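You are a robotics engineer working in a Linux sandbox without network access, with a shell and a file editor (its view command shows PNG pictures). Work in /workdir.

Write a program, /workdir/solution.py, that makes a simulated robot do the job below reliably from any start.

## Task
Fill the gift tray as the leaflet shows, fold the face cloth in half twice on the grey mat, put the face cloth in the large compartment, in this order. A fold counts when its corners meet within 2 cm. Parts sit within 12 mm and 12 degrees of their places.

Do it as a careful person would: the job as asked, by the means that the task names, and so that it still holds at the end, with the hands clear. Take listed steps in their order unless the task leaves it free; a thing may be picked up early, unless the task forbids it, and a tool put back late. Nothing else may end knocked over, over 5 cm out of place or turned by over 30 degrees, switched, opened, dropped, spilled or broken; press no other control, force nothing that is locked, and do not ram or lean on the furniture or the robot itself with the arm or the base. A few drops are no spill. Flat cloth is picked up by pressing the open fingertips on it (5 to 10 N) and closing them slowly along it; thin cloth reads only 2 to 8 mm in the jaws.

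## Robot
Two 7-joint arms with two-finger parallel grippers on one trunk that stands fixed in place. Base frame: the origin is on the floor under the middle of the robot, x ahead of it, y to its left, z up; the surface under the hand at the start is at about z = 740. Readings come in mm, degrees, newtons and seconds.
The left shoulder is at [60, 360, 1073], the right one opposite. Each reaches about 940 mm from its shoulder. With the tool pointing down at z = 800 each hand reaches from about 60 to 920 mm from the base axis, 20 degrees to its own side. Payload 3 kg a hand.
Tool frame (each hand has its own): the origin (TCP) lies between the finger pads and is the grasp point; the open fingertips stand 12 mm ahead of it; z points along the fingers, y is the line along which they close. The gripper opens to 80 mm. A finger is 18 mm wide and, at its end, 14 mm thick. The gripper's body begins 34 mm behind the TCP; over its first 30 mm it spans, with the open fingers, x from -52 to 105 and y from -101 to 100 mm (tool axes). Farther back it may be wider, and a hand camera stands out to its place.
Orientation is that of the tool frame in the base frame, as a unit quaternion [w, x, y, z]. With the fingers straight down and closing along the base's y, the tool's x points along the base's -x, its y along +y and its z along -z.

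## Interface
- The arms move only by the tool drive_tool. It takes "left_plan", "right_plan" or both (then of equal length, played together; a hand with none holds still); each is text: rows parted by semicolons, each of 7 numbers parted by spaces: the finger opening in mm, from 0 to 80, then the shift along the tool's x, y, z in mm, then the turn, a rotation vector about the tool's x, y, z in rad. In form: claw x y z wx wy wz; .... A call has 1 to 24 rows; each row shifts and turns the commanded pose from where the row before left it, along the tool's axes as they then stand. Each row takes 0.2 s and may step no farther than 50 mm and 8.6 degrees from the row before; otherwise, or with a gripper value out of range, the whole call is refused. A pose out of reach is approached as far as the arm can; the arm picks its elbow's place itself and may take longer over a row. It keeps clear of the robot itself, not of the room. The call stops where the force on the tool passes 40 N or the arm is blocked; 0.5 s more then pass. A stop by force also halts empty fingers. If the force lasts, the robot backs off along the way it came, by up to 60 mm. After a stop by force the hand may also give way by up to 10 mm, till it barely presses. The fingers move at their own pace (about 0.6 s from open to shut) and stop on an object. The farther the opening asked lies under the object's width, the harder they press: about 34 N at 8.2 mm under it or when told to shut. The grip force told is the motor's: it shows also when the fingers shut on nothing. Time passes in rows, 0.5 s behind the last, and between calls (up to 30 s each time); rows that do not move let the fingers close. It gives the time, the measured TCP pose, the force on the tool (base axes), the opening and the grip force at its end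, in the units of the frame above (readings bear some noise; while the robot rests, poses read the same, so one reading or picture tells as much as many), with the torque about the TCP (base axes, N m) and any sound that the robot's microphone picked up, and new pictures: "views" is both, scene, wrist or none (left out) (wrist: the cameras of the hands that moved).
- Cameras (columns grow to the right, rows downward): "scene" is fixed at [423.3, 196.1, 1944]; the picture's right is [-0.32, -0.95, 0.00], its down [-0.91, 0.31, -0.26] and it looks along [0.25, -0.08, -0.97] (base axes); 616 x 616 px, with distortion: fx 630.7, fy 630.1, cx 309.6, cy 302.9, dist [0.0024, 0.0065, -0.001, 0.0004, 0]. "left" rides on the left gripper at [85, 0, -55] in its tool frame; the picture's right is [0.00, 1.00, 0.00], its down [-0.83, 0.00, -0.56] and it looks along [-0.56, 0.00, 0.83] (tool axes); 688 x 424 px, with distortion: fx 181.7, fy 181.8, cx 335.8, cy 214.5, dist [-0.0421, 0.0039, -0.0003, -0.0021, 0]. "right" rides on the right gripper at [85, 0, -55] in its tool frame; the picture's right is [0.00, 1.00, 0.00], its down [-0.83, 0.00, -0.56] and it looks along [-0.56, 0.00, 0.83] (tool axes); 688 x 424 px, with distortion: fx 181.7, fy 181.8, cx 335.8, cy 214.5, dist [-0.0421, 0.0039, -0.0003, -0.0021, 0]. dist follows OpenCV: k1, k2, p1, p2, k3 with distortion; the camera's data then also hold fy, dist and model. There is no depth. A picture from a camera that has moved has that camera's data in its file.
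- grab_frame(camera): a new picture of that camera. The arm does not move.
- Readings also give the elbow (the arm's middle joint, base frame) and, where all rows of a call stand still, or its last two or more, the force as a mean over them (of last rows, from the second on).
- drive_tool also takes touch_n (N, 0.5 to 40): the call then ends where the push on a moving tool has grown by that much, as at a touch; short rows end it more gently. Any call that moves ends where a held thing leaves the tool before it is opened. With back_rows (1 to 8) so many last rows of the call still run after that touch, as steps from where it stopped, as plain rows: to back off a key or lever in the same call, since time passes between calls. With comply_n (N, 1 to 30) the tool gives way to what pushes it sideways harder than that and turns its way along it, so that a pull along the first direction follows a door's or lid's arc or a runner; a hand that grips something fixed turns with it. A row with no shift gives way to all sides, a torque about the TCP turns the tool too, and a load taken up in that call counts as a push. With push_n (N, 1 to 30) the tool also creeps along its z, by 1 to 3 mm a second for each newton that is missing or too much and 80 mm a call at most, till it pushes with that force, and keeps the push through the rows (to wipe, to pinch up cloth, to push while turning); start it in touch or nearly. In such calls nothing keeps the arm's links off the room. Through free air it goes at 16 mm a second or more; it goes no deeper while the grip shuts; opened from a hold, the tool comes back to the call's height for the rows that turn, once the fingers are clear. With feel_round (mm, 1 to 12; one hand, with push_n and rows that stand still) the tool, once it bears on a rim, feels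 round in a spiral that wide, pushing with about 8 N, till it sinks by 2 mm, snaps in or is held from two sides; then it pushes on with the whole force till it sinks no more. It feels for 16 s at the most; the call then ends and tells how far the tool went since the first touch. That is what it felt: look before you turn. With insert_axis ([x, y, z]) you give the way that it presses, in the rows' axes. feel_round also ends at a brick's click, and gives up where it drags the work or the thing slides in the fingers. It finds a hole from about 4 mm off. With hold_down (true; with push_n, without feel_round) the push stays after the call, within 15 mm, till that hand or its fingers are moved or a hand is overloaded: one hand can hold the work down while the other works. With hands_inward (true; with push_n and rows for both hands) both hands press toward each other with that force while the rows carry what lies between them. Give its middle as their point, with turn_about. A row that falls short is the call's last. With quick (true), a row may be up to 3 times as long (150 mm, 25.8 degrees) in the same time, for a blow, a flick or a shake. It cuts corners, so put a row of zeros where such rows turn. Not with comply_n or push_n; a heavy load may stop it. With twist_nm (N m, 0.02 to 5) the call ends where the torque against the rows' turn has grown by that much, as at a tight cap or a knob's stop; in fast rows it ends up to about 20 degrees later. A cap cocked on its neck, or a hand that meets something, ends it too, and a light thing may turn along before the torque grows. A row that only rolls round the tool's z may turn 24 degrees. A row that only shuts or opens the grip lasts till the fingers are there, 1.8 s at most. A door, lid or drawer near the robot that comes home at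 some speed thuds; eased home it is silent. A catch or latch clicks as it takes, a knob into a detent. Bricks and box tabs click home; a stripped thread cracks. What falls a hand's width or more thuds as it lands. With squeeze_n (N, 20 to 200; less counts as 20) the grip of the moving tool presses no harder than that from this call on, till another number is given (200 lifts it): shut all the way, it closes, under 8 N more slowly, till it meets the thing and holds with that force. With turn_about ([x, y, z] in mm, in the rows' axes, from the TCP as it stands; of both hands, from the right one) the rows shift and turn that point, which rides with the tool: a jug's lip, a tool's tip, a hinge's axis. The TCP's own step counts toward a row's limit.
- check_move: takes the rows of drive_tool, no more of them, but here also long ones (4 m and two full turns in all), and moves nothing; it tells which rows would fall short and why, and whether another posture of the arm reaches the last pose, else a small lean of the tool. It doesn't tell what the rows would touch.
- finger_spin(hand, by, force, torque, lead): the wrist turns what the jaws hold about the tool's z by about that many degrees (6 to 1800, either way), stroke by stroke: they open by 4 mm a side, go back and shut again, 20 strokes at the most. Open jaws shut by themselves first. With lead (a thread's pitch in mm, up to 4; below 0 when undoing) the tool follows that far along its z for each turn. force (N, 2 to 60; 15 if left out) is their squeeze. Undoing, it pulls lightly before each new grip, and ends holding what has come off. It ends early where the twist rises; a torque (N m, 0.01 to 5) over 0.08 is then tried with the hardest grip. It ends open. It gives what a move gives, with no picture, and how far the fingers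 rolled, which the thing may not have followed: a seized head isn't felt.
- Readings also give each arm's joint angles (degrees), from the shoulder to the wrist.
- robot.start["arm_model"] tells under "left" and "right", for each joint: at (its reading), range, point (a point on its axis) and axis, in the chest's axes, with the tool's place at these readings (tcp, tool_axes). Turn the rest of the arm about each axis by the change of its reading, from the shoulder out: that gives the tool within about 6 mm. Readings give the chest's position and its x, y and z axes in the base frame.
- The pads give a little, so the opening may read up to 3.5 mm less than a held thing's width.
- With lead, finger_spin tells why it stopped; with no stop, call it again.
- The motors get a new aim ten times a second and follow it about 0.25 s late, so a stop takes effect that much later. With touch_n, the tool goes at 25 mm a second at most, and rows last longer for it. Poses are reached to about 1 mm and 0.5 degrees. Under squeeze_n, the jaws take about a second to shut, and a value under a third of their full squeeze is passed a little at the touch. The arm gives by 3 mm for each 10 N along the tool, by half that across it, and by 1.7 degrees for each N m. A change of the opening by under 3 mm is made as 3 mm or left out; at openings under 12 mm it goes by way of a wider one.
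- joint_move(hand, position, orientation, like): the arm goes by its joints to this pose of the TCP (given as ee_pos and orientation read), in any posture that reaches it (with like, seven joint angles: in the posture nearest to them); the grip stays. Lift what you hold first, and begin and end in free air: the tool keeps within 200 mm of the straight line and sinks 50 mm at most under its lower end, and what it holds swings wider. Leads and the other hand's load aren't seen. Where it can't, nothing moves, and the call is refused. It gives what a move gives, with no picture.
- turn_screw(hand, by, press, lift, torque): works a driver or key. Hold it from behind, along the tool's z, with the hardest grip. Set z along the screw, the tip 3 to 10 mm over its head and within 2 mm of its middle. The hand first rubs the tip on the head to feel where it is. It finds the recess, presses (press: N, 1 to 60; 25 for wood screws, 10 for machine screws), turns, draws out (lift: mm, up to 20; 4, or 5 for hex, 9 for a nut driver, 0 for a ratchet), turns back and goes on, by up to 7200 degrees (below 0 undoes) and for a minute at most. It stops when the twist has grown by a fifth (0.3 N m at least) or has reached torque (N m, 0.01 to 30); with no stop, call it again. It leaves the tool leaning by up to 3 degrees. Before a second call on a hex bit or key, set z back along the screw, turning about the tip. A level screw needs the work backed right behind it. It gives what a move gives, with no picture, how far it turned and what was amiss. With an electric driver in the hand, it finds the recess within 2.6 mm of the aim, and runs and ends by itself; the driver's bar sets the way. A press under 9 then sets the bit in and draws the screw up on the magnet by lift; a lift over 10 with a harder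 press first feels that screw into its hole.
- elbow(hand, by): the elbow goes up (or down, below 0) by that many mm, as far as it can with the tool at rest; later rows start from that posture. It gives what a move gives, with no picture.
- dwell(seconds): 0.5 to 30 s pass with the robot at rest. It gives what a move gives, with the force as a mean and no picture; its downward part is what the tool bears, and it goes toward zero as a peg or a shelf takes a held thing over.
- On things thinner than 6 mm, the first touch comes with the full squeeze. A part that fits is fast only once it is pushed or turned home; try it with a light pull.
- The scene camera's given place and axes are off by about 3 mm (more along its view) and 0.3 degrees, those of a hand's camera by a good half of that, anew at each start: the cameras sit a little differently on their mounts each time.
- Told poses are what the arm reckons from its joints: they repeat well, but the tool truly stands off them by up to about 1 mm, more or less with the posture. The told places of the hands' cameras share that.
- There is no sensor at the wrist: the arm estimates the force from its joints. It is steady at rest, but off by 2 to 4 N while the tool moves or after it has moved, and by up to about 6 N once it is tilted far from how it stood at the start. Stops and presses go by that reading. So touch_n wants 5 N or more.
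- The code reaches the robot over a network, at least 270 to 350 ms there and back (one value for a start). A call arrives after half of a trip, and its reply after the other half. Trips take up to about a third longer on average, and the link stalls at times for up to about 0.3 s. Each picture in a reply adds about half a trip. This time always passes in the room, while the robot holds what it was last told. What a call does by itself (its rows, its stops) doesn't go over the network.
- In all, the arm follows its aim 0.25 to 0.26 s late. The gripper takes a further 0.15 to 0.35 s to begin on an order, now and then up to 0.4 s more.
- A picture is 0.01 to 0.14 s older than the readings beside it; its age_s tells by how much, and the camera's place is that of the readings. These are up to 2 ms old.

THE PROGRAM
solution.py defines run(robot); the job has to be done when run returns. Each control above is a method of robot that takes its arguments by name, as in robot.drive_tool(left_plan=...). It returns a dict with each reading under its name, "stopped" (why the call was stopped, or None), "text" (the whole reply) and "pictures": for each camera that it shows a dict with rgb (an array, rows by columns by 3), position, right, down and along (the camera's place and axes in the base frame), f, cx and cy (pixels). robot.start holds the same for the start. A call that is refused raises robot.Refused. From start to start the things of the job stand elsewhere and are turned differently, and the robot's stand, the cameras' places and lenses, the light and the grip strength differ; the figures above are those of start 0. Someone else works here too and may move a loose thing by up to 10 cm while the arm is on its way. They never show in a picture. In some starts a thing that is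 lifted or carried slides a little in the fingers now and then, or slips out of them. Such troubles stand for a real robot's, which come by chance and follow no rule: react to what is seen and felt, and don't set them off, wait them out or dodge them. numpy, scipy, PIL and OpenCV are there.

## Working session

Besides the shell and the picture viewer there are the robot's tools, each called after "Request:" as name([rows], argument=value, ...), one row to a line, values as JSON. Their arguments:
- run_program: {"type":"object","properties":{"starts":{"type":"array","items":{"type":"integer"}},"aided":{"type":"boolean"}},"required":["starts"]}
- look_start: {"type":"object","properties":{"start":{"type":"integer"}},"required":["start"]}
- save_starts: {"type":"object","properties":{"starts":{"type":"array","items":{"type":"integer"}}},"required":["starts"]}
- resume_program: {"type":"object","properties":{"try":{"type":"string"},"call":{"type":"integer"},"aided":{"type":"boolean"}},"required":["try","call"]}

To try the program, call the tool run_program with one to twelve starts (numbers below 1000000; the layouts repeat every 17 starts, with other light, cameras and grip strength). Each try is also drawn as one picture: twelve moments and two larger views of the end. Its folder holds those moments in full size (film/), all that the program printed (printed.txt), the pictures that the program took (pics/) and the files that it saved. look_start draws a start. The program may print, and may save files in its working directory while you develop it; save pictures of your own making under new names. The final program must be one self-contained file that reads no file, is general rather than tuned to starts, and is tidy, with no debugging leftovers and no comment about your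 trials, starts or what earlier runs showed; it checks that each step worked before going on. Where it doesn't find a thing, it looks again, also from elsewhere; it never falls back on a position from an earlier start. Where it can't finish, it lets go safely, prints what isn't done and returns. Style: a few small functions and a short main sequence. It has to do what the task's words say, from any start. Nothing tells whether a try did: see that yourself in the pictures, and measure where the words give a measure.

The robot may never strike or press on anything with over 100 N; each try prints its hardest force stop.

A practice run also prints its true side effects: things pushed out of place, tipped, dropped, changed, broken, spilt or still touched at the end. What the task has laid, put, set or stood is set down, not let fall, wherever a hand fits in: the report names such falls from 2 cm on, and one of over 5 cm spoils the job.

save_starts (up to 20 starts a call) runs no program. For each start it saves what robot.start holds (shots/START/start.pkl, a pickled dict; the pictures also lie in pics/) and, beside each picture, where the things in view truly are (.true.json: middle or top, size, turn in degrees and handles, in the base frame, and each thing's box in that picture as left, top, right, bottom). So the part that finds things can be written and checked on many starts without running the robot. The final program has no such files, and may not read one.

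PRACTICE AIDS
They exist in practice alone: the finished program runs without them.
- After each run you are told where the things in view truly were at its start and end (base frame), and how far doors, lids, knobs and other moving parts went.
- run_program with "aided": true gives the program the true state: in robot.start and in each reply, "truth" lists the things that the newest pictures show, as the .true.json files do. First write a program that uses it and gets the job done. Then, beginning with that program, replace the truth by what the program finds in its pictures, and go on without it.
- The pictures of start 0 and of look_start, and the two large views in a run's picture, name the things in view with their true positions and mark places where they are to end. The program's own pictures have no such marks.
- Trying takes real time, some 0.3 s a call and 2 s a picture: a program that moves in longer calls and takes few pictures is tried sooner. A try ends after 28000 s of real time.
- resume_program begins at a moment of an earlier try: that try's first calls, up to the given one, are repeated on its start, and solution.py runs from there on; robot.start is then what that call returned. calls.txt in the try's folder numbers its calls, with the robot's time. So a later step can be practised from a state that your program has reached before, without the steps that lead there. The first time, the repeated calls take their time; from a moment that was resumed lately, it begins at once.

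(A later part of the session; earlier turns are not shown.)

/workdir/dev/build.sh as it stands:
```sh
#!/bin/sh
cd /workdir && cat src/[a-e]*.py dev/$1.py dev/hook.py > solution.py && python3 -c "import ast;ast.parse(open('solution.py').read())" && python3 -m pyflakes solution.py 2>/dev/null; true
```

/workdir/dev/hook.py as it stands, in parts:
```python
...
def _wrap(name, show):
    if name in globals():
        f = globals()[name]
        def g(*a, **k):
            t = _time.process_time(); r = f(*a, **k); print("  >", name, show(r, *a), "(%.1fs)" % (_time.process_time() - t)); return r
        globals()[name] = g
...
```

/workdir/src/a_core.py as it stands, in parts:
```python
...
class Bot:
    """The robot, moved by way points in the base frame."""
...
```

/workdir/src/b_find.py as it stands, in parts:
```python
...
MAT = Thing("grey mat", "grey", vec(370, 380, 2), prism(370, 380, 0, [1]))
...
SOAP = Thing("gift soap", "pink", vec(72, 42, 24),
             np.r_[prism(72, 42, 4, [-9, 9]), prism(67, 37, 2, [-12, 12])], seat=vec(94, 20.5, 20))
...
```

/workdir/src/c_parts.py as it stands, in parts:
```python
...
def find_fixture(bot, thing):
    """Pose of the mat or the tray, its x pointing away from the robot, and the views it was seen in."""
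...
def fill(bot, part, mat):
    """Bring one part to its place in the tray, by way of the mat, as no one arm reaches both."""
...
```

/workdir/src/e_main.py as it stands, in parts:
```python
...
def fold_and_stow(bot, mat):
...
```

Request:
resume_program(try="033_start107", call=152, aided=true)

```text
start 107: the program ran to its end; ended at 452 s after 51 calls; force stops 1, the hardest at 40 N; side effects: gs tray is still touched; gs soap is still touched; picture: runs/037_start107/film.png
truly, at the start (base frame, mm): soap dish middle [756.0, 278.0, 752.0], turned -27.0 degrees; gift soap middle [552.0, 339.0, 752.0], turned -72.0 degrees; lip balm stick middle [653.0, 291.0, 770.0], turned 4.0 degrees; face cloth middle [719.0, 53.0, 763.0], its own corners [[731.0, 113.0, 749.0], [664.0, 43.0, 745.0], [739.0, -88.0, 745.0], [775.0, 110.0, 745.0]], 32% lying open; grey mat top [705.0, 40.0, 742.0], turned -90.0 degrees; large compartment top [628.0, -275.0, 746.0], turned -90.0 degrees; gift tray middle [675.0, -275.0, 754.0], turned -90.0 degrees; side wall middle [627.0, 482.0, 768.0], turned -90.0 degrees; side wall middle [672.0, 482.0, 768.0], turned -90.0 degrees; long divider middle [717.0, 482.0, 768.0], turned -90.0 degrees; board holder middle [695.0, 482.0, 749.0], turned -90.0 degrees; long divider middle [762.0, 482.0, 768.0], turned -90.0 degrees
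truly, at the end (base frame, mm): soap dish middle [766.0, -256.0, 758.0], turned -90.0 degrees; gift soap middle [614.0, -76.0, 799.0], turned -12.0 degrees; lip balm stick middle [653.0, 291.0, 770.0], turned 4.0 degrees; face cloth middle [719.0, 53.0, 763.0], its own corners [[731.0, 113.0, 749.0], [664.0, 43.0, 745.0], [739.0, -88.0, 745.0], [775.0, 110.0, 745.0]], 32% lying open; grey mat top [705.0, 40.0, 742.0], turned -90.0 degrees; large compartment top [628.0, -275.0, 746.0], turned -90.0 degrees; gift tray middle [675.0, -275.0, 754.0], turned -90.0 degrees; side wall middle [627.0, 482.0, 768.0], turned -90.0 degrees; side wall middle [672.0, 482.0, 768.0], turned -90.0 degrees; long divider middle [717.0, 482.0, 768.0], turned -90.0 degrees; board holder middle [695.0, 482.0, 749.0], turned -90.0 degrees; long divider middle [762.0, 482.0, 768.0], turned -90.0 degrees; thumb nut middle [545.0, 645.0, 748.0], turned -90.0 degrees; gift tray leaflet middle [999.0, -35.0, 873.0], turned -90.0 degrees; slab mould base middle [695.0, 750.0, 784.0], turned -90.0 degrees; brown mailer left inner wall middle [630.0, -504.0, 741.0], turned to -0.0 degrees (shut 90.0, open 0.0)
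truly, parts that move: brown mailer left inner wall turns from 90 (shut) to 0 (open) degrees: -0 at the start, -0 to -0 on the way, -0 at the end; brown mailer left wall top turns from 90 (shut) to 0 (open) degrees: -0 at the start, -0 to -0 on the way, -0 at the end; brown mailer left outer wall turns from 90 (shut) to 0 (open) degrees: -0 at the start, -0 to -0 on the way, -0 at the end; brown mailer left front ear turns from 90 (shut) to 0 (open) degrees: -0 at the start, -0 to -0 on the way, -0 at the end; brown mailer left back ear turns from 90 (shut) to 0 (open) degrees: 0 at the start, 0 to 0 on the way, 0 at the end; brown mailer left lid wing turns from 90 (shut) to 0 (open) degrees: 0 at the start, 0 to 0 on the way, 0 at the end; brown mailer front wall turns from 90 (shut) to 0 (open) degrees: 0 at the start, 0 to 0 on the way, 0 at the end; brown mailer back wall turns from 90 (shut) to 0 (open) degrees: -0 at the start, -0 to -0 on the way, -0 at the end
After righting [612.8 -81.9 754. ] 0.0
CRASH .py", line 1205, in run
REAL 139
```

```bash
cd /workdir; grep -A11 -m1 "> choose_grip" runs/037_start107/log.txt | sed -n '1p;8,12p' | cut -c1-190; grep -B2 "^On side" runs/036_start107/log.txt | cut -c1-100; head -2 runs/036_start107/calls.txt; tail -1 runs/036_start107/calls.txt; cat > dev/m_x.py <<'EOF'


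def run(robot):
    bot = Bot(robot)
    mat, _ = find_fixture(bot, MAT)
    fill(bot, SOAP, mat)
    print("Done")
EOF
dev/build.sh m_x
```

```text
  > choose_grip [604.2 -44.5 804.7] [108.6 -12.8  37.9] op 64.0 clear 6 end [588.  -76.3 754. ] [168.6  49.   -9.9] (0.2s)
 #32 t402 r82 r[587.8 -76.4 865.1] a[168  49 -10] F[ 0  1 -1] w41.9 j-26,-100   gift soap ([614, -81, 865], -11, 2)
 #33 t405 r85 r[588.3 -77.1 773.7] a[168  49 -10] F[-1 -1  0] w41.7 j-22,-110   gift soap ([615, -82, 774], -11, 1)
 #34 t408 r90 r[587.5 -76.7 756.6] a[168  49 -10] F[-1  0  0] w41.7 j-21,-111  stopped in row 10 (right hand): touch gift soap ([614, -82, 757], -11, 1)
  > set_down 2.6 (0.0s)
 #35 t409 r92 r[587.4 -76.6 756.7] a[168  49 -10] F[0 1 0] w55.6 j-21,-111   gift soap ([614, -82, 754], -12, 0)
 #52 t451 r138 r[610.6 -80.6 849.1] a[19 47 16] F[ 0  1 -1] w80.0 j-64,144   
 #53 look right 
On side [616.0, -79.0, 763.0] 90
1 2.9 s drive_tool
2 4.9 s joint_move
444 1018.4 s drive_tool
```

Request:
resume_program(try="036_start107", call=204, aided=true)

```text
start 107: the program ran to its end; ended at 659 s after 95 calls; force stops 0; side effects: none; picture: runs/038_start107/film.png
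truly, at the start (base frame, mm): soap dish middle [756.0, 278.0, 752.0], turned -27.0 degrees; gift soap middle [552.0, 339.0, 752.0], turned -72.0 degrees; lip balm stick middle [653.0, 291.0, 770.0], turned 4.0 degrees; face cloth middle [719.0, 53.0, 763.0], its own corners [[731.0, 113.0, 749.0], [664.0, 43.0, 745.0], [739.0, -88.0, 745.0], [775.0, 110.0, 745.0]], 32% lying open; grey mat top [705.0, 40.0, 742.0], turned -90.0 degrees; large compartment top [628.0, -275.0, 746.0], turned -90.0 degrees; gift tray middle [675.0, -275.0, 754.0], turned -90.0 degrees; side wall middle [627.0, 482.0, 768.0], turned -90.0 degrees; side wall middle [672.0, 482.0, 768.0], turned -90.0 degrees; long divider middle [717.0, 482.0, 768.0], turned -90.0 degrees; board holder middle [695.0, 482.0, 749.0], turned -90.0 degrees; long divider middle [762.0, 482.0, 768.0], turned -90.0 degrees
truly, at the end (base frame, mm): soap dish middle [767.0, -257.0, 758.0], turned -90.0 degrees; gift soap middle [767.0, -255.0, 774.0], turned -90.0 degrees; lip balm stick middle [653.0, 291.0, 770.0], turned 4.0 degrees; face cloth middle [719.0, 53.0, 763.0], its own corners [[731.0, 113.0, 749.0], [664.0, 43.0, 745.0], [739.0, -88.0, 745.0], [775.0, 110.0, 745.0]], 32% lying open; grey mat top [705.0, 40.0, 742.0], turned -90.0 degrees; large compartment top [629.0, -277.0, 746.0], turned -90.0 degrees; gift tray middle [676.0, -276.0, 754.0], turned -90.0 degrees; side wall middle [627.0, 482.0, 768.0], turned -90.0 degrees; side wall middle [672.0, 482.0, 768.0], turned -90.0 degrees; long divider middle [717.0, 482.0, 768.0], turned -90.0 degrees; board holder middle [695.0, 482.0, 749.0], turned -90.0 degrees; long divider middle [762.0, 482.0, 768.0], turned -90.0 degrees; brown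 mailer left inner wall middle [630.0, -504.0, 741.0], turned to -0.0 degrees (shut 90.0, open 0.0); gift tray leaflet middle [999.0, -35.0, 873.0], turned -90.0 degrees; thumb nut middle [545.0, 645.0, 748.0], turned -90.0 degrees; brown mailer left wall top middle [630.0, -535.0, 741.0], turned to -0.0 degrees (shut 90.0, open 0.0)
truly, parts that move: brown mailer left inner wall turns from 90 (shut) to 0 (open) degrees: -0 at the start, -0 to -0 on the way, -0 at the end; brown mailer left wall top turns from 90 (shut) to 0 (open) degrees: -0 at the start, -0 to -0 on the way, -0 at the end; brown mailer left front ear turns from 90 (shut) to 0 (open) degrees: -0 at the start, -0 to -0 on the way, -0 at the end; brown mailer left outer wall turns from 90 (shut) to 0 (open) degrees: -0 at the start, -0 to -0 on the way, -0 at the end; brown mailer front wall turns from 90 (shut) to 0 (open) degrees: 0 at the start, 0 to 0 on the way, 0 at the end; brown mailer left back ear turns from 90 (shut) to 0 (open) degrees: 0 at the start, 0 to 0 on the way, 0 at the end; brown mailer left lid wing turns from 90 (shut) to 0 (open) degrees: 0 at the start, 0 to 0 on the way, 0 at the end; brown mailer back wall turns from 90 (shut) to 0 (open) degrees: -0 at the start, -0 to -0 on the way, -0 at the end
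Looking again: stopped in row 4 (right hand): the held thing left the tool; the commanded pose is now the measured one
Done
REAL 347
```

```bash
cd /workdir; grep -E "locate gift soap|choose_grip|set_down|stopped" runs/038_start107/log.txt | head -12 | cut -c1-190; cat > dev/m_x.py <<'EOF'


def run(robot):
    bot = Bot(robot)
    mat, _ = find_fixture(bot, MAT)
    fold_and_stow(bot, mat)
    print("Done")
EOF
dev/build.sh m_x
```

```text
  > locate gift soap None (0.0s)
  > locate gift soap [615.1 -80.5 762.9] yaw 110 tilt 89 ERR [-0.9 -1.5 -0.1] 0.7 (0.4s)
  > locate gift soap [615.  -79.  764.1] yaw -71 tilt 88 ERR [-1.  -0.   1.1] -0.5 (0.6s)
  > choose_grip [615.  -79.  778.1] [18.5 37.9 12.7] op 80 clear 11 end [603.2 -72.5 754.4] [138.5  36.3 -32.1] (0.5s)
 #38 t532 r217 r[611.7 -76.3 838.1] a[19 38 13] F[-1  0 -1] w0.0 j-29,-15  stopped in row 4 (right hand): the held thing left the tool; the commanded pose is now the gift soap ([615, -79, 76
Looking again: stopped in row 4 (right hand): the held thing left the tool; the commanded pose is now the measured one
  > locate gift soap [614.2 -78.1 766. ] yaw 110 tilt 90 ERR [-0.8  0.9  3. ] 0.7 (0.4s)
  > locate gift soap [614.1 -79.6 764.8] yaw -71 tilt 86 ERR [-0.9 -0.6  1.8] -0.4 (0.6s)
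  > choose_grip [614.1 -79.6 778.8] [18.6 37.9 12.7] op 80 clear 12 end [603.2 -72.5 754.9] [138.6  34.8 -30.7] (0.5s)
 #71 t607 r293 r[602.8 -72.1 757.8] a[138  35 -31] F[-2  1  4] w71.5 j-32,-49  stopped in row 10 (right hand): touch gift soap ([615, -83, 755], -132, 176)
  > set_down 2.9 (0.0s)
  > locate gift soap [613.9 -82.9 754. ] yaw 49 tilt 0 ERR [-1.1 -0.9  0. ] 0.9 (0.1s)
```

Request:
resume_program(try="034_start115", call=404, aided=true)

```text
start 115: the program ran to its end; ended at 1445 s after 229 calls; force stops 0; side effects: none; picture: runs/039_start115/film.png
truly, at the start (base frame, mm): soap dish middle [631.0, 288.0, 752.0], turned -62.0 degrees; gift soap middle [486.0, 344.0, 752.0], turned -122.0 degrees; lip balm stick middle [753.0, 263.0, 770.0], turned -114.0 degrees; face cloth middle [648.0, 11.0, 764.0], its own corners [[644.0, 82.0, 747.0], [595.0, -4.0, 745.0], [683.0, -117.0, 745.0], [712.0, 82.0, 747.0]], 31% lying open; large compartment top [578.0, -275.0, 746.0], turned -90.0 degrees; gift tray middle [625.0, -275.0, 754.0], turned -90.0 degrees; brown mailer left inner wall middle [580.0, -504.0, 741.0], turned to -0.0 degrees (shut 90.0, open 0.0); brown mailer left wall top middle [580.0, -535.0, 741.0], turned to -0.0 degrees (shut 90.0, open 0.0); side wall middle [577.0, 482.0, 768.0], turned -90.0 degrees; brown mailer left outer wall middle [580.0, -567.0, 741.0], turned to -0.0 degrees (shut 90.0, open 0.0); side wall middle [622.0, 482.0, 768.0], turned -90.0 degrees; brown mailer left back ear middle [659.0, -578.0, 741.0], turned to 0.0 degrees (shut 90.0, open 0.0); brown mailer left front ear middle [500.0, -578.0, 741.0], turned to -0.0 degrees (shut 90.0, open 0.0); long divider middle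 [667.0, 482.0, 768.0], turned -90.0 degrees; board holder middle [645.0, 482.0, 749.0], turned -90.0 degrees; gift tray leaflet middle [947.0, -49.0, 873.0], turned -90.0 degrees
truly, at the end (base frame, mm): soap dish middle [714.0, -258.0, 758.0], turned -92.0 degrees; gift soap middle [714.0, -258.0, 774.0], turned -91.0 degrees; lip balm stick middle [710.0, -343.0, 776.0], turned -114.0 degrees; face cloth middle [575.0, -282.0, 760.0], its own corners [[514.0, -212.0, 759.0], [511.0, -223.0, 768.0], [509.0, -222.0, 749.0], [513.0, -220.0, 754.0]], 26% lying open; grey mat top [655.0, 40.0, 742.0], turned -90.0 degrees; large compartment top [572.0, -274.0, 746.0], turned -91.0 degrees; gift tray middle [619.0, -276.0, 754.0], turned -91.0 degrees; side wall middle [622.0, 482.0, 768.0], turned -90.0 degrees; side wall middle [577.0, 482.0, 768.0], turned -90.0 degrees; long divider middle [667.0, 482.0, 768.0], turned -90.0 degrees; long divider middle [712.0, 482.0, 768.0], turned -90.0 degrees; board holder middle [645.0, 482.0, 749.0], turned -90.0 degrees; brown mailer left inner wall middle [580.0, -504.0, 741.0], turned to -0.0 degrees (shut 90.0, open 0.0); thumb nut middle [495.0, 645.0, 748.0], turned -90.0 degrees; brown mailer left wall top middle [580.0, -535.0, 741.0], turned to -0.0 degrees (shut 90.0, open 0.0); brown mailer left outer wall middle [580.0, -567.0, 741.0], turned to -0.0 degrees (shut 90.0, open 0.0)
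truly, parts that move: brown mailer left inner wall turns from 90 (shut) to 0 (open) degrees: -0 at the start, -0 to -0 on the way, -0 at the end; brown mailer left wall top turns from 90 (shut) to 0 (open) degrees: -0 at the start, -0 to -0 on the way, -0 at the end; brown mailer left outer wall turns from 90 (shut) to 0 (open) degrees: -0 at the start, -0 to -0 on the way, -0 at the end; brown mailer left back ear turns from 90 (shut) to 0 (open) degrees: 0 at the start, 0 to 0 on the way, 0 at the end; brown mailer left front ear turns from 90 (shut) to 0 (open) degrees: -0 at the start, -0 to -0 on the way, -0 at the end; brown mailer left lid wing turns from 90 (shut) to 0 (open) degrees: 0 at the start, 0 to 0 on the way, 0 at the end; brown mailer back wall turns from 90 (shut) to 0 (open) degrees: -0 at the start, -0 to -0 on the way, -0 at the end; brown mailer front wall turns from 90 (shut) to 0 (open) degrees: 0 at the start, 0 to 0 on the way, 0 at the end
G fold 11 [[3,2],[0,11]] (0.1s)
G fold 13 [[3,2],[4,13],[3,1]] (0.0s)
G short16 13 [[3,2],[4,13],[3,1]] (0.0s)
G short14 11 [[4,2],[5,10],[2,-1]] (0.0s)
Done
REAL 2725
```

```bash
cd /workdir; dev/build.sh m_all; cat >> dev/hook.py <<'EOF'
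_wrap("notch", lambda r, *a: "%.1f" % r)
_wrap("find_tray", lambda r, b: "mount %s" % b.mount["right"])
EOF
dev/build.sh m_all
```

```text
(no output)
```

Request:
run_program(starts=[109,111,200,201,202,203,204,205,206,207,208,209], aided=true)

```text
start 109: the program ran to its end; ended at 848 s after 371 calls; force stops 0; side effects: none; picture: runs/040_start109/film.png
truly, at the start (base frame, mm): soap dish middle [516.0, 263.0, 752.0], turned 1.0 degrees; gift soap middle [621.0, 237.0, 752.0], turned 162.0 degrees; lip balm stick middle [639.0, 296.0, 770.0], turned -176.0 degrees; face cloth middle [709.0, 44.0, 764.0], its own corners [[749.0, 108.0, 748.0], [661.0, 67.0, 745.0], [653.0, -75.0, 745.0], [804.0, 64.0, 747.0]], 32% lying open; grey mat top [655.0, -10.0, 742.0], turned -90.0 degrees; large compartment top [578.0, -325.0, 746.0], turned -90.0 degrees; gift tray middle [625.0, -325.0, 754.0], turned -90.0 degrees; gift tray leaflet middle [939.0, -94.0, 873.0], turned -92.0 degrees; side wall middle [577.0, 432.0, 768.0], turned -90.0 degrees; side wall middle [622.0, 432.0, 768.0], turned -90.0 degrees; brown mailer left inner wall middle [580.0, -554.0, 741.0], turned to -0.0 degrees (shut 90.0, open 0.0); long divider middle [667.0, 432.0, 768.0], turned -90.0 degrees; board holder middle [645.0, 432.0, 749.0], turned -90.0 degrees; brown mailer left wall top middle [580.0, -585.0, 741.0], turned to -0.0 degrees (shut 90.0, open 0.0); long divider middle [712.0, 432.0, 768.0], turned -90.0 degrees; brown mailer left outer wall middle [580.0, -617.0, 741.0], turned to -0.0 degrees (shut 90.0, open 0.0)
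truly, at the end (base frame, mm): soap dish middle [719.0, -305.0, 758.0], turned -90.0 degrees; gift soap middle [719.0, -305.0, 774.0], turned -90.0 degrees; lip balm stick middle [719.0, -391.0, 776.0], turned -178.0 degrees; face cloth middle [579.0, -333.0, 759.0], its own corners [[514.0, -274.0, 749.0], [513.0, -274.0, 755.0], [513.0, -267.0, 762.0], [514.0, -280.0, 774.0]], 26% lying open; grey mat top [655.0, -10.0, 742.0], turned -90.0 degrees; large compartment top [578.0, -325.0, 746.0], turned -90.0 degrees; side wall middle [622.0, 432.0, 768.0], turned -90.0 degrees; side wall middle [577.0, 432.0, 768.0], turned -90.0 degrees; long divider middle [667.0, 432.0, 768.0], turned -90.0 degrees; long divider middle [712.0, 432.0, 768.0], turned -90.0 degrees; board holder middle [645.0, 432.0, 749.0], turned -90.0 degrees; brown mailer left inner wall middle [580.0, -554.0, 741.0], turned to -0.0 degrees (shut 90.0, open 0.0); brown mailer left wall top middle [580.0, -585.0, 741.0], turned to -0.0 degrees (shut 90.0, open 0.0); gift tray middle [625.0, -325.0, 754.0], turned -90.0 degrees; brown mailer left outer wall middle [580.0, -617.0, 741.0], turned to -0.0 degrees (shut 90.0, open 0.0); thumb nut middle [495.0, 595.0, 748.0], turned -90.0 degrees
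truly, parts that move: brown mailer left inner wall turns from 90 (shut) to 0 (open) degrees: -0 at the start, -0 to -0 on the way, -0 at the end; brown mailer left wall top turns from 90 (shut) to 0 (open) degrees: -0 at the start, -0 to -0 on the way, -0 at the end; brown mailer left outer wall turns from 90 (shut) to 0 (open) degrees: -0 at the start, -0 to -0 on the way, -0 at the end; brown mailer left back ear turns from 90 (shut) to 0 (open) degrees: 0 at the start, 0 to 0 on the way, 0 at the end; brown mailer left lid wing turns from 90 (shut) to 0 (open) degrees: 0 at the start, 0 to 0 on the way, 0 at the end; brown mailer left front ear turns from 90 (shut) to 0 (open) degrees: -0 at the start, -0 to -0 on the way, -0 at the end; brown mailer back wall turns from 90 (shut) to 0 (open) degrees: -0 at the start, -0 to -0 on the way, -0 at the end; brown mailer front wall turns from 90 (shut) to 0 (open) degrees: 0 at the start, 0 to 0 on the way, 0 at the end
Looking again: the hand did not get to the soap dish
G fold 15 [[-6,-3],[-11,11]] (0.1s)
G slide 9 [[-6,-3],[-4,9]] by [9. 0.] (0.0s)
G fold 13 [[-5,0],[-4,12],[-4,-1]] (0.0s)
G short14 13 [[-5,0],[-4,12],[-4,-1]] (0.0s)
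G short15 13 [[-1,0],[-1,7],[0,-6]] (0.0s)
Done.
REAL 1440

start 111: the program ran to its end; ended at 829 s after 367 calls; force stops 0; side effects: none; picture: runs/040_start111/film.png
truly, at the start (base frame, mm): soap dish middle [642.0, 260.0, 752.0], turned -4.0 degrees; gift soap middle [519.0, 240.0, 752.0], turned -32.0 degrees; lip balm stick middle [733.0, 293.0, 770.0], turned -12.0 degrees; face cloth middle [731.0, -50.0, 764.0], its own corners [[748.0, 23.0, 747.0], [680.0, -42.0, 745.0], [737.0, -186.0, 745.0], [813.0, 3.0, 746.0]], 33% lying open; grey mat top [655.0, -10.0, 742.0], turned -90.0 degrees; large compartment top [578.0, -325.0, 746.0], turned -90.0 degrees; side wall middle [577.0, 432.0, 768.0], turned -90.0 degrees; side wall middle [622.0, 432.0, 768.0], turned -90.0 degrees; long divider middle [667.0, 432.0, 768.0], turned -90.0 degrees; gift tray middle [625.0, -325.0, 754.0], turned -90.0 degrees; board holder middle [645.0, 432.0, 749.0], turned -90.0 degrees; long divider middle [712.0, 432.0, 768.0], turned -90.0 degrees; gift tray leaflet middle [940.0, -81.0, 873.0], turned -89.0 degrees
truly, at the end (base frame, mm): soap dish middle [719.0, -305.0, 758.0], turned -90.0 degrees; gift soap middle [720.0, -305.0, 774.0], turned -90.0 degrees; lip balm stick middle [719.0, -392.0, 776.0], turned -11.0 degrees; face cloth middle [579.0, -325.0, 759.0], its own corners [[510.0, -271.0, 749.0], [513.0, -263.0, 753.0], [514.0, -256.0, 757.0], [510.0, -271.0, 772.0]], 27% lying open; grey mat top [655.0, -10.0, 742.0], turned -90.0 degrees; large compartment top [578.0, -325.0, 746.0], turned -90.0 degrees; side wall middle [623.0, 432.0, 768.0], turned -90.0 degrees; side wall middle [577.0, 432.0, 768.0],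 turned -90.0 degrees; long divider middle [667.0, 432.0, 768.0], turned -90.0 degrees; long divider middle [712.0, 432.0, 768.0], turned -90.0 degrees; board holder middle [645.0, 432.0, 749.0], turned -90.0 degrees; brown mailer left inner wall middle [580.0, -554.0, 741.0], turned to -0.0 degrees (shut 90.0, open 0.0); brown mailer left wall top middle [580.0, -585.0, 741.0], turned to -0.0 degrees (shut 90.0, open 0.0); gift tray middle [625.0, -325.0, 754.0], turned -90.0 degrees; brown mailer left outer wall middle [580.0, -617.0, 741.0], turned to -0.0 degrees (shut 90.0, open 0.0); thumb nut middle [495.0, 595.0, 748.0], turned -90.0 degrees
truly, parts that move: brown mailer left inner wall turns from 90 (shut) to 0 (open) degrees: -0 at the start, -0 to -0 on the way, -0 at the end; brown mailer left wall top turns from 90 (shut) to 0 (open) degrees: -0 at the start, -0 to -0 on the way, -0 at the end; brown mailer left back ear turns from 90 (shut) to 0 (open) degrees: 0 at the start, 0 to 0 on the way, 0 at the end; brown mailer left lid wing turns from 90 (shut) to 0 (open) degrees: 0 at the start, 0 to 0 on the way, 0 at the end; brown mailer left outer wall turns from 90 (shut) to 0 (open) degrees: -0 at the start, -0 to -0 on the way, -0 at the end; brown mailer left front ear turns from 90 (shut) to 0 (open) degrees: -0 at the start, -0 to -0 on the way, -0 at the end; brown mailer back wall turns from 90 (shut) to 0 (open) degrees: -0 at the start, -0 to -0 on the way, -0 at the end; brown mailer lid turns from 90 (shut) to 0 (open) degrees: -0 at the start, -0 to -0 on the way, -0 at the end
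Looking again: the hand did not get to the soap dish
G fold 8 [[1,5],[1,8]] (0.1s)
G fold 14 [[2,5],[2,11],[0,-3]] (0.0s)
G short15 14 [[2,5],[2,11],[0,-3]] (0.0s)
G short20 18 [[3,2],[4,8],[0,-10]] (0.0s)
G slide 15 [[3,8],[4,15],[0,0]] by [-1. 12.] (0.0s)
G short18 15 [[3,8],[4,15],[0,0]] (0.0s)
Done.
REAL 1437

start 200: the program ran to its end; ended at 1118 s after 488 calls; force stops 0; side effects: none; picture: runs/040_start200/film.png
truly, at the start (base frame, mm): soap dish middle [631.0, 288.0, 752.0], turned -62.0 degrees; gift soap middle [486.0, 344.0, 752.0], turned -122.0 degrees; lip balm stick middle [753.0, 263.0, 770.0], turned -114.0 degrees; face cloth middle [648.0, 11.0, 764.0], its own corners [[644.0, 82.0, 747.0], [595.0, -4.0, 745.0], [683.0, -117.0, 745.0], [712.0, 82.0, 747.0]], 31% lying open; grey mat top [655.0, 40.0, 742.0], turned -90.0 degrees; large compartment top [578.0, -275.0, 746.0], turned -90.0 degrees; gift tray middle [625.0, -275.0, 754.0], turned -90.0 degrees; side wall middle [622.0, 482.0, 768.0], turned -90.0 degrees; side wall middle [577.0, 482.0, 768.0], turned -90.0 degrees; long divider middle [667.0, 482.0, 768.0], turned -90.0 degrees; long divider middle [712.0, 482.0, 768.0], turned -90.0 degrees; board holder middle [645.0, 482.0, 749.0], turned -90.0 degrees; brown mailer left inner wall middle [580.0, -504.0, 741.0], turned to -0.0 degrees (shut 90.0, open 0.0); brown mailer left wall top middle [580.0, -535.0, 741.0], turned to -0.0 degrees (shut 90.0, open 0.0)
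truly, at the end (base frame, mm): soap dish middle [718.0, -255.0, 758.0], turned -90.0 degrees; gift soap middle [719.0, -255.0, 774.0], turned -90.0 degrees; lip balm stick middle [719.0, -340.0, 776.0], turned -115.0 degrees; face cloth middle [583.0, -278.0, 758.0], its own corners [[521.0, -211.0, 749.0], [526.0, -221.0, 774.0], [521.0, -211.0, 765.0], [521.0, -209.0, 757.0]], 26% lying open; grey mat top [655.0, 40.0, 742.0], turned -90.0 degrees; large compartment top [578.0, -275.0, 746.0], turned -90.0 degrees; side wall middle [622.0, 482.0, 768.0], turned -90.0 degrees; side wall middle [577.0, 482.0, 768.0], turned -90.0 degrees; long divider middle [667.0, 482.0, 768.0], turned -90.0 degrees; long divider middle [712.0, 482.0, 768.0], turned -90.0 degrees; board holder middle [645.0, 482.0, 749.0], turned -90.0 degrees; brown mailer left inner wall middle [580.0, -504.0, 741.0], turned to -0.0 degrees (shut 90.0, open 0.0); brown mailer left wall top middle [580.0, -535.0, 741.0], turned to -0.0 degrees (shut 90.0, open 0.0); brown mailer left outer wall middle [580.0, -567.0, 741.0], turned to -0.0 degrees (shut 90.0, open 0.0); brown mailer left back ear middle [659.0, -578.0, 741.0], turned to 0.0 degrees (shut 90.0, open 0.0); brown mailer left front ear middle [500.0, -578.0, 741.0], turned to -0.0 degrees (shut 90.0, open 0.0)
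truly, parts that move: brown mailer left inner wall turns from 90 (shut) to 0 (open) degrees: -0 at the start, -0 to -0 on the way, -0 at the end; brown mailer left wall top turns from 90 (shut) to 0 (open) degrees: -0 at the start, -0 to -0 on the way, -0 at the end; brown mailer left outer wall turns from 90 (shut) to 0 (open) degrees: -0 at the start, -0 to -0 on the way, -0 at the end; brown mailer left back ear turns from 90 (shut) to 0 (open) degrees: 0 at the start, 0 to 0 on the way, 0 at the end; brown mailer left lid wing turns from 90 (shut) to 0 (open) degrees: 0 at the start, 0 to 0 on the way, 0 at the end; brown mailer left front ear turns from 90 (shut) to 0 (open) degrees: -0 at the start, -0 to -0 on the way, -0 at the end; brown mailer back wall turns from 90 (shut) to 0 (open) degrees: -0 at the start, -0 to -0 on the way, -0 at the end; brown mailer front wall turns from 90 (shut) to 0 (open) degrees: 0 at the start, 0 to 0 on the way, 0 at the end
Looking again: the hand did not get to the gift soap
Looking again: stopped in row 7 (right hand): the held thing left the tool; the commanded pose is now the measured one
G fold 23 [[-2,2],[-20,13]] (0.1s)
G slide 13 [[-2,2],[-11,8]] by [12.  0.] (0.0s)
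G fold 11 [[-4,3],[-3,4],[6,-3]] (0.0s)
G short10 11 [[-4,3],[-3,4],[6,-3]] (0.0s)
G short15 13 [[0,2],[0,0],[5,-10]] (0.0s)
Done.
REAL 2092

start 201: the program ran to its end; ended at 755 s after 344 calls; force stops 0; side effects: none; picture: runs/040_start201/film.png
truly, at the start (base frame, mm): soap dish middle [763.0, 302.0, 752.0], turned -177.0 degrees; gift soap middle [527.0, 364.0, 752.0], turned 163.0 degrees; lip balm stick middle [610.0, 268.0, 770.0], turned 166.0 degrees; face cloth middle [690.0, 43.0, 764.0], its own corners [[711.0, 112.0, 750.0], [642.0, 53.0, 745.0], [693.0, -93.0, 745.0], [765.0, 100.0, 746.0]], 32% lying open; grey mat top [705.0, 40.0, 742.0], turned -90.0 degrees; large compartment top [628.0, -275.0, 746.0], turned -90.0 degrees; gift tray middle [675.0, -275.0, 754.0], turned -90.0 degrees; side wall middle [627.0, 482.0, 768.0], turned -90.0 degrees; side wall middle [672.0, 482.0, 768.0], turned -90.0 degrees; long divider middle [717.0, 482.0, 768.0], turned -90.0 degrees; board holder middle [695.0, 482.0, 749.0], turned -90.0 degrees; long divider middle [762.0, 482.0, 768.0], turned -90.0 degrees; brown mailer left inner wall middle [630.0, -504.0, 741.0], turned to -0.0 degrees (shut 90.0, open 0.0)
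truly, at the end (base frame, mm): soap dish middle [769.0, -256.0, 758.0], turned 90.0 degrees; gift soap middle [769.0, -255.0, 774.0], turned 90.0 degrees; lip balm stick middle [770.0, -341.0, 776.0], turned 166.0 degrees; face cloth middle [632.0, -283.0, 759.0], its own corners [[566.0, -223.0, 749.0], [568.0, -219.0, 754.0], [567.0, -215.0, 760.0], [566.0, -227.0, 773.0]], 26% lying open; grey mat top [705.0, 40.0, 742.0], turned -90.0 degrees; large compartment top [628.0, -275.0, 746.0], turned -90.0 degrees; side wall middle [627.0, 482.0, 768.0], turned -90.0 degrees; side wall middle [672.0, 482.0, 768.0], turned -90.0 degrees; long divider middle [717.0, 482.0, 768.0], turned -90.0 degrees; brown mailer left inner wall middle [630.0, -504.0, 741.0], turned to -0.0 degrees (shut 90.0, open 0.0); board holder middle [695.0, 482.0, 749.0], turned -90.0 degrees; brown mailer left wall top middle [630.0, -535.0, 741.0], turned to -0.0 degrees (shut 90.0, open 0.0); long divider middle [762.0, 482.0, 768.0], turned -90.0 degrees; brown mailer left outer wall middle [630.0, -567.0, 741.0], turned to -0.0 degrees (shut 90.0, open 0.0); brown mailer left front ear middle [550.0, -578.0, 741.0], turned to -0.0 degrees (shut 90.0, open 0.0); brown mailer left back ear middle [709.0, -578.0, 741.0], turned to 0.0 degrees (shut 90.0, open 0.0)
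truly, parts that move: brown mailer left inner wall turns from 90 (shut) to 0 (open) degrees: -0 at the start, -0 to -0 on the way, -0 at the end; brown mailer left wall top turns from 90 (shut) to 0 (open) degrees: -0 at the start, -0 to -0 on the way, -0 at the end; brown mailer left outer wall turns from 90 (shut) to 0 (open) degrees: -0 at the start, -0 to -0 on the way, -0 at the end; brown mailer left back ear turns from 90 (shut) to 0 (open) degrees: 0 at the start, 0 to 0 on the way, 0 at the end; brown mailer left lid wing turns from 90 (shut) to 0 (open) degrees: 0 at the start, 0 to 0 on the way, 0 at the end; brown mailer left front ear turns from 90 (shut) to 0 (open) degrees: -0 at the start, -0 to -0 on the way, -0 at the end; brown mailer front wall turns from 90 (shut) to 0 (open) degrees: 0 at the start, 0 to 0 on the way, 0 at the end; brown mailer back wall turns from 90 (shut) to 0 (open) degrees: -0 at the start, -0 to -0 on the way, -0 at the end
G fold 10 [[-1,2],[-1,10]] (0.1s)
G fold 12 [[2,8],[-1,9],[-2,-3]] (0.0s)
G short14 12 [[2,8],[-1,9],[-2,-3]] (0.0s)
G short14 12 [[2,4],[1,8],[0,-4]] (0.0s)
Done.
REAL 1381

start 202: the program ran to its end; ended at 868 s after 381 calls; force stops 0; side effects: none; picture: runs/040_start202/film.png
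truly, at the start (base frame, mm): soap dish middle [679.0, 305.0, 752.0], turned -142.0 degrees; gift soap middle [551.0, 291.0, 752.0], turned -106.0 degrees; lip balm stick middle [935.0, 211.0, 770.0], turned 36.0 degrees; face cloth middle [687.0, 95.0, 764.0], its own corners [[714.0, 154.0, 746.0], [633.0, 110.0, 745.0], [655.0, -39.0, 745.0], [758.0, 121.0, 745.0]], 31% lying open; grey mat top [655.0, 40.0, 742.0], turned -90.0 degrees; large compartment top [578.0, -275.0, 746.0], turned -90.0 degrees; gift tray middle [625.0, -275.0, 754.0], turned -90.0 degrees; side wall middle [577.0, 482.0, 768.0], turned -90.0 degrees; side wall middle [622.0, 482.0, 768.0], turned -90.0 degrees; long divider middle [667.0, 482.0, 768.0], turned -90.0 degrees; long divider middle [712.0, 482.0, 768.0], turned -90.0 degrees; board holder middle [645.0, 482.0, 749.0], turned -90.0 degrees; brown mailer left inner wall middle [580.0, -504.0, 741.0], turned to -0.0 degrees (shut 90.0, open 0.0); brown mailer left wall top middle [580.0, -535.0, 741.0], turned to -0.0 degrees (shut 90.0, open 0.0); brown mailer left outer wall middle [580.0, -567.0, 741.0], turned to -0.0 degrees (shut 90.0, open 0.0); brown mailer left front ear middle [500.0, -578.0, 741.0], turned to -0.0 degrees (shut 90.0, open 0.0)
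truly, at the end (base frame, mm): soap dish middle [719.0, -255.0, 758.0], turned -90.0 degrees; gift soap middle [719.0, -255.0, 774.0], turned -91.0 degrees; lip balm stick middle [719.0, -342.0, 776.0], turned 36.0 degrees; face cloth middle [584.0, -284.0, 759.0], its own corners [[523.0, -217.0, 749.0], [522.0, -218.0, 755.0], [524.0, -215.0, 760.0], [517.0, -228.0, 772.0]], 26% lying open; grey mat top [655.0, 40.0, 742.0], turned -90.0 degrees; large compartment top [578.0, -275.0, 746.0], turned -90.0 degrees; side wall middle [622.0, 482.0, 768.0], turned -90.0 degrees; side wall middle [577.0, 482.0, 768.0], turned -90.0 degrees; long divider middle [667.0, 482.0, 768.0], turned -90.0 degrees; long divider middle [712.0, 482.0, 768.0], turned -90.0 degrees; board holder middle [645.0, 482.0, 749.0], turned -90.0 degrees; brown mailer left inner wall middle [580.0, -504.0, 741.0], turned to -0.0 degrees (shut 90.0, open 0.0); brown mailer left wall top middle [580.0, -535.0, 741.0], turned to -0.0 degrees (shut 90.0, open 0.0); brown mailer left outer wall middle [580.0, -567.0, 741.0], turned to -0.0 degrees (shut 90.0, open 0.0); brown mailer left back ear middle [659.0, -578.0, 741.0], turned to 0.0 degrees (shut 90.0, open 0.0); brown mailer left front ear middle [500.0, -578.0, 741.0], turned to -0.0 degrees (shut 90.0, open 0.0)
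truly, parts that move: brown mailer left inner wall turns from 90 (shut) to 0 (open) degrees: -0 at the start, -0 to -0 on the way, -0 at the end; brown mailer left wall top turns from 90 (shut) to 0 (open) degrees: -0 at the start, -0 to -0 on the way, -0 at the end; brown mailer left outer wall turns from 90 (shut) to 0 (open) degrees: -0 at the start, -0 to -0 on the way, -0 at the end; brown mailer left front ear turns from 90 (shut) to 0 (open) degrees: -0 at the start, -0 to -0 on the way, -0 at the end; brown mailer left back ear turns from 90 (shut) to 0 (open) degrees: 0 at the start, 0 to 0 on the way, 0 at the end; brown mailer left lid wing turns from 90 (shut) to 0 (open) degrees: 0 at the start, 0 to 0 on the way, 0 at the end; brown mailer back wall turns from 90 (shut) to 0 (open) degrees: -0 at the start, -0 to -0 on the way, -0 at the end; brown mailer front wall turns from 90 (shut) to 0 (open) degrees: 0 at the start, 0 to 0 on the way, 0 at the end
Looking again: stopped in row 7 (right hand): the held thing left the tool; the commanded pose is now the measured one
G fold 10 [[-5,-2],[0,10]] (0.1s)
G fold 11 [[-5,2],[-4,6],[-5,-5]] (0.0s)
G short12 11 [[-5,2],[-4,6],[-5,-5]] (0.0s)
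G short14 14 [[-1,-1],[1,2],[-6,-11]] (0.0s)
Done.
REAL 1651

start 203: the program ran to its end; ended at 873 s after 382 calls; force stops 0; side effects: none; picture: runs/040_start203/film.png
truly, at the start (base frame, mm): soap dish middle [588.0, 214.0, 753.0], turned 143.0 degrees; gift soap middle [763.0, 243.0, 752.0], turned -22.0 degrees; lip balm stick middle [498.0, 297.0, 770.0], turned -23.0 degrees; face cloth middle [698.0, -2.0, 763.0], its own corners [[718.0, 62.0, 747.0], [642.0, 5.0, 745.0], [700.0, -137.0, 745.0], [776.0, 52.0, 746.0]], 32% lying open; grey mat top [655.0, -10.0, 742.0], turned -90.0 degrees; large compartment top [578.0, -325.0, 746.0], turned -90.0 degrees; gift tray middle [625.0, -325.0, 754.0], turned -90.0 degrees; side wall middle [577.0, 432.0, 768.0], turned -90.0 degrees; side wall middle [622.0, 432.0, 768.0], turned -90.0 degrees; long divider middle [667.0, 432.0, 768.0], turned -90.0 degrees; board holder middle [645.0, 432.0, 749.0], turned -90.0 degrees; long divider middle [712.0, 432.0, 768.0], turned -90.0 degrees; brown mailer left inner wall middle [580.0, -554.0, 741.0], turned to -0.0 degrees (shut 90.0, open 0.0); gift tray leaflet middle [949.0, -85.0, 873.0], turned -90.0 degrees; brown mailer left wall top middle [580.0, -585.0, 741.0], turned to -0.0 degrees (shut 90.0, open 0.0)
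truly, at the end (base frame, mm): soap dish middle [719.0, -306.0, 758.0], turned 90.0 degrees; gift soap middle [719.0, -304.0, 774.0], turned -90.0 degrees; lip balm stick middle [719.0, -390.0, 776.0], turned 92.0 degrees; face cloth middle [581.0, -331.0, 759.0], its own corners [[518.0, -268.0, 749.0], [518.0, -267.0, 755.0], [519.0, -262.0, 760.0], [516.0, -275.0, 772.0]], 26% lying open; grey mat top [655.0, -10.0, 742.0], turned -90.0 degrees; large compartment top [578.0, -325.0, 746.0], turned -90.0 degrees; side wall middle [622.0, 432.0, 768.0], turned -90.0 degrees; side wall middle [577.0, 432.0, 768.0], turned -90.0 degrees; long divider middle [667.0, 432.0, 768.0], turned -90.0 degrees; long divider middle [712.0, 432.0, 768.0], turned -90.0 degrees; board holder middle [645.0, 432.0, 749.0], turned -90.0 degrees; brown mailer left inner wall middle [580.0, -554.0, 741.0], turned to -0.0 degrees (shut 90.0, open 0.0); brown mailer left wall top middle [580.0, -585.0, 741.0], turned to -0.0 degrees (shut 90.0, open 0.0); gift tray middle [625.0, -325.0, 754.0], turned -90.0 degrees; brown mailer left outer wall middle [580.0, -617.0, 741.0], turned to -0.0 degrees (shut 90.0, open 0.0); thumb nut middle [495.0, 595.0, 748.0], turned -90.0 degrees
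truly, parts that move: brown mailer left inner wall turns from 90 (shut) to 0 (open) degrees: -0 at the start, -0 to -0 on the way, -0 at the end; brown mailer left wall top turns from 90 (shut) to 0 (open) degrees: -0 at the start, -0 to -0 on the way, -0 at the end; brown mailer left back ear turns from 90 (shut) to 0 (open) degrees: 0 at the start, 0 to 0 on the way, 0 at the end; brown mailer left lid wing turns from 90 (shut) to 0 (open) degrees: 0 at the start, 0 to 0 on the way, 0 at the end; brown mailer left outer wall turns from 90 (shut) to 0 (open) degrees: -0 at the start, -0 to -0 on the way, -0 at the end; brown mailer left front ear turns from 90 (shut) to 0 (open) degrees: -0 at the start, -0 to -0 on the way, -0 at the end; brown mailer front wall turns from 90 (shut) to 0 (open) degrees: 0 at the start, 0 to 0 on the way, 0 at the end; brown mailer back wall turns from 90 (shut) to 0 (open) degrees: -0 at the start, -0 to -0 on the way, -0 at the end
Looking again: stopped in row 6 (left hand): the held thing left the tool; the commanded pose is now the measured one
G fold 10 [[-2,0],[2,10]] (0.1s)
G fold 11 [[-2,3],[-1,5],[-5,-6]] (0.0s)
G short12 11 [[-2,3],[-1,5],[-5,-6]] (0.0s)
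G short14 13 [[0,1],[1,6],[-2,-7]] (0.0s)
Done.
REAL 1616

start 204: the program ran to its end; ended at 1814 s after 793 calls; force stops 0; side effects: none; picture: runs/040_start204/film.png
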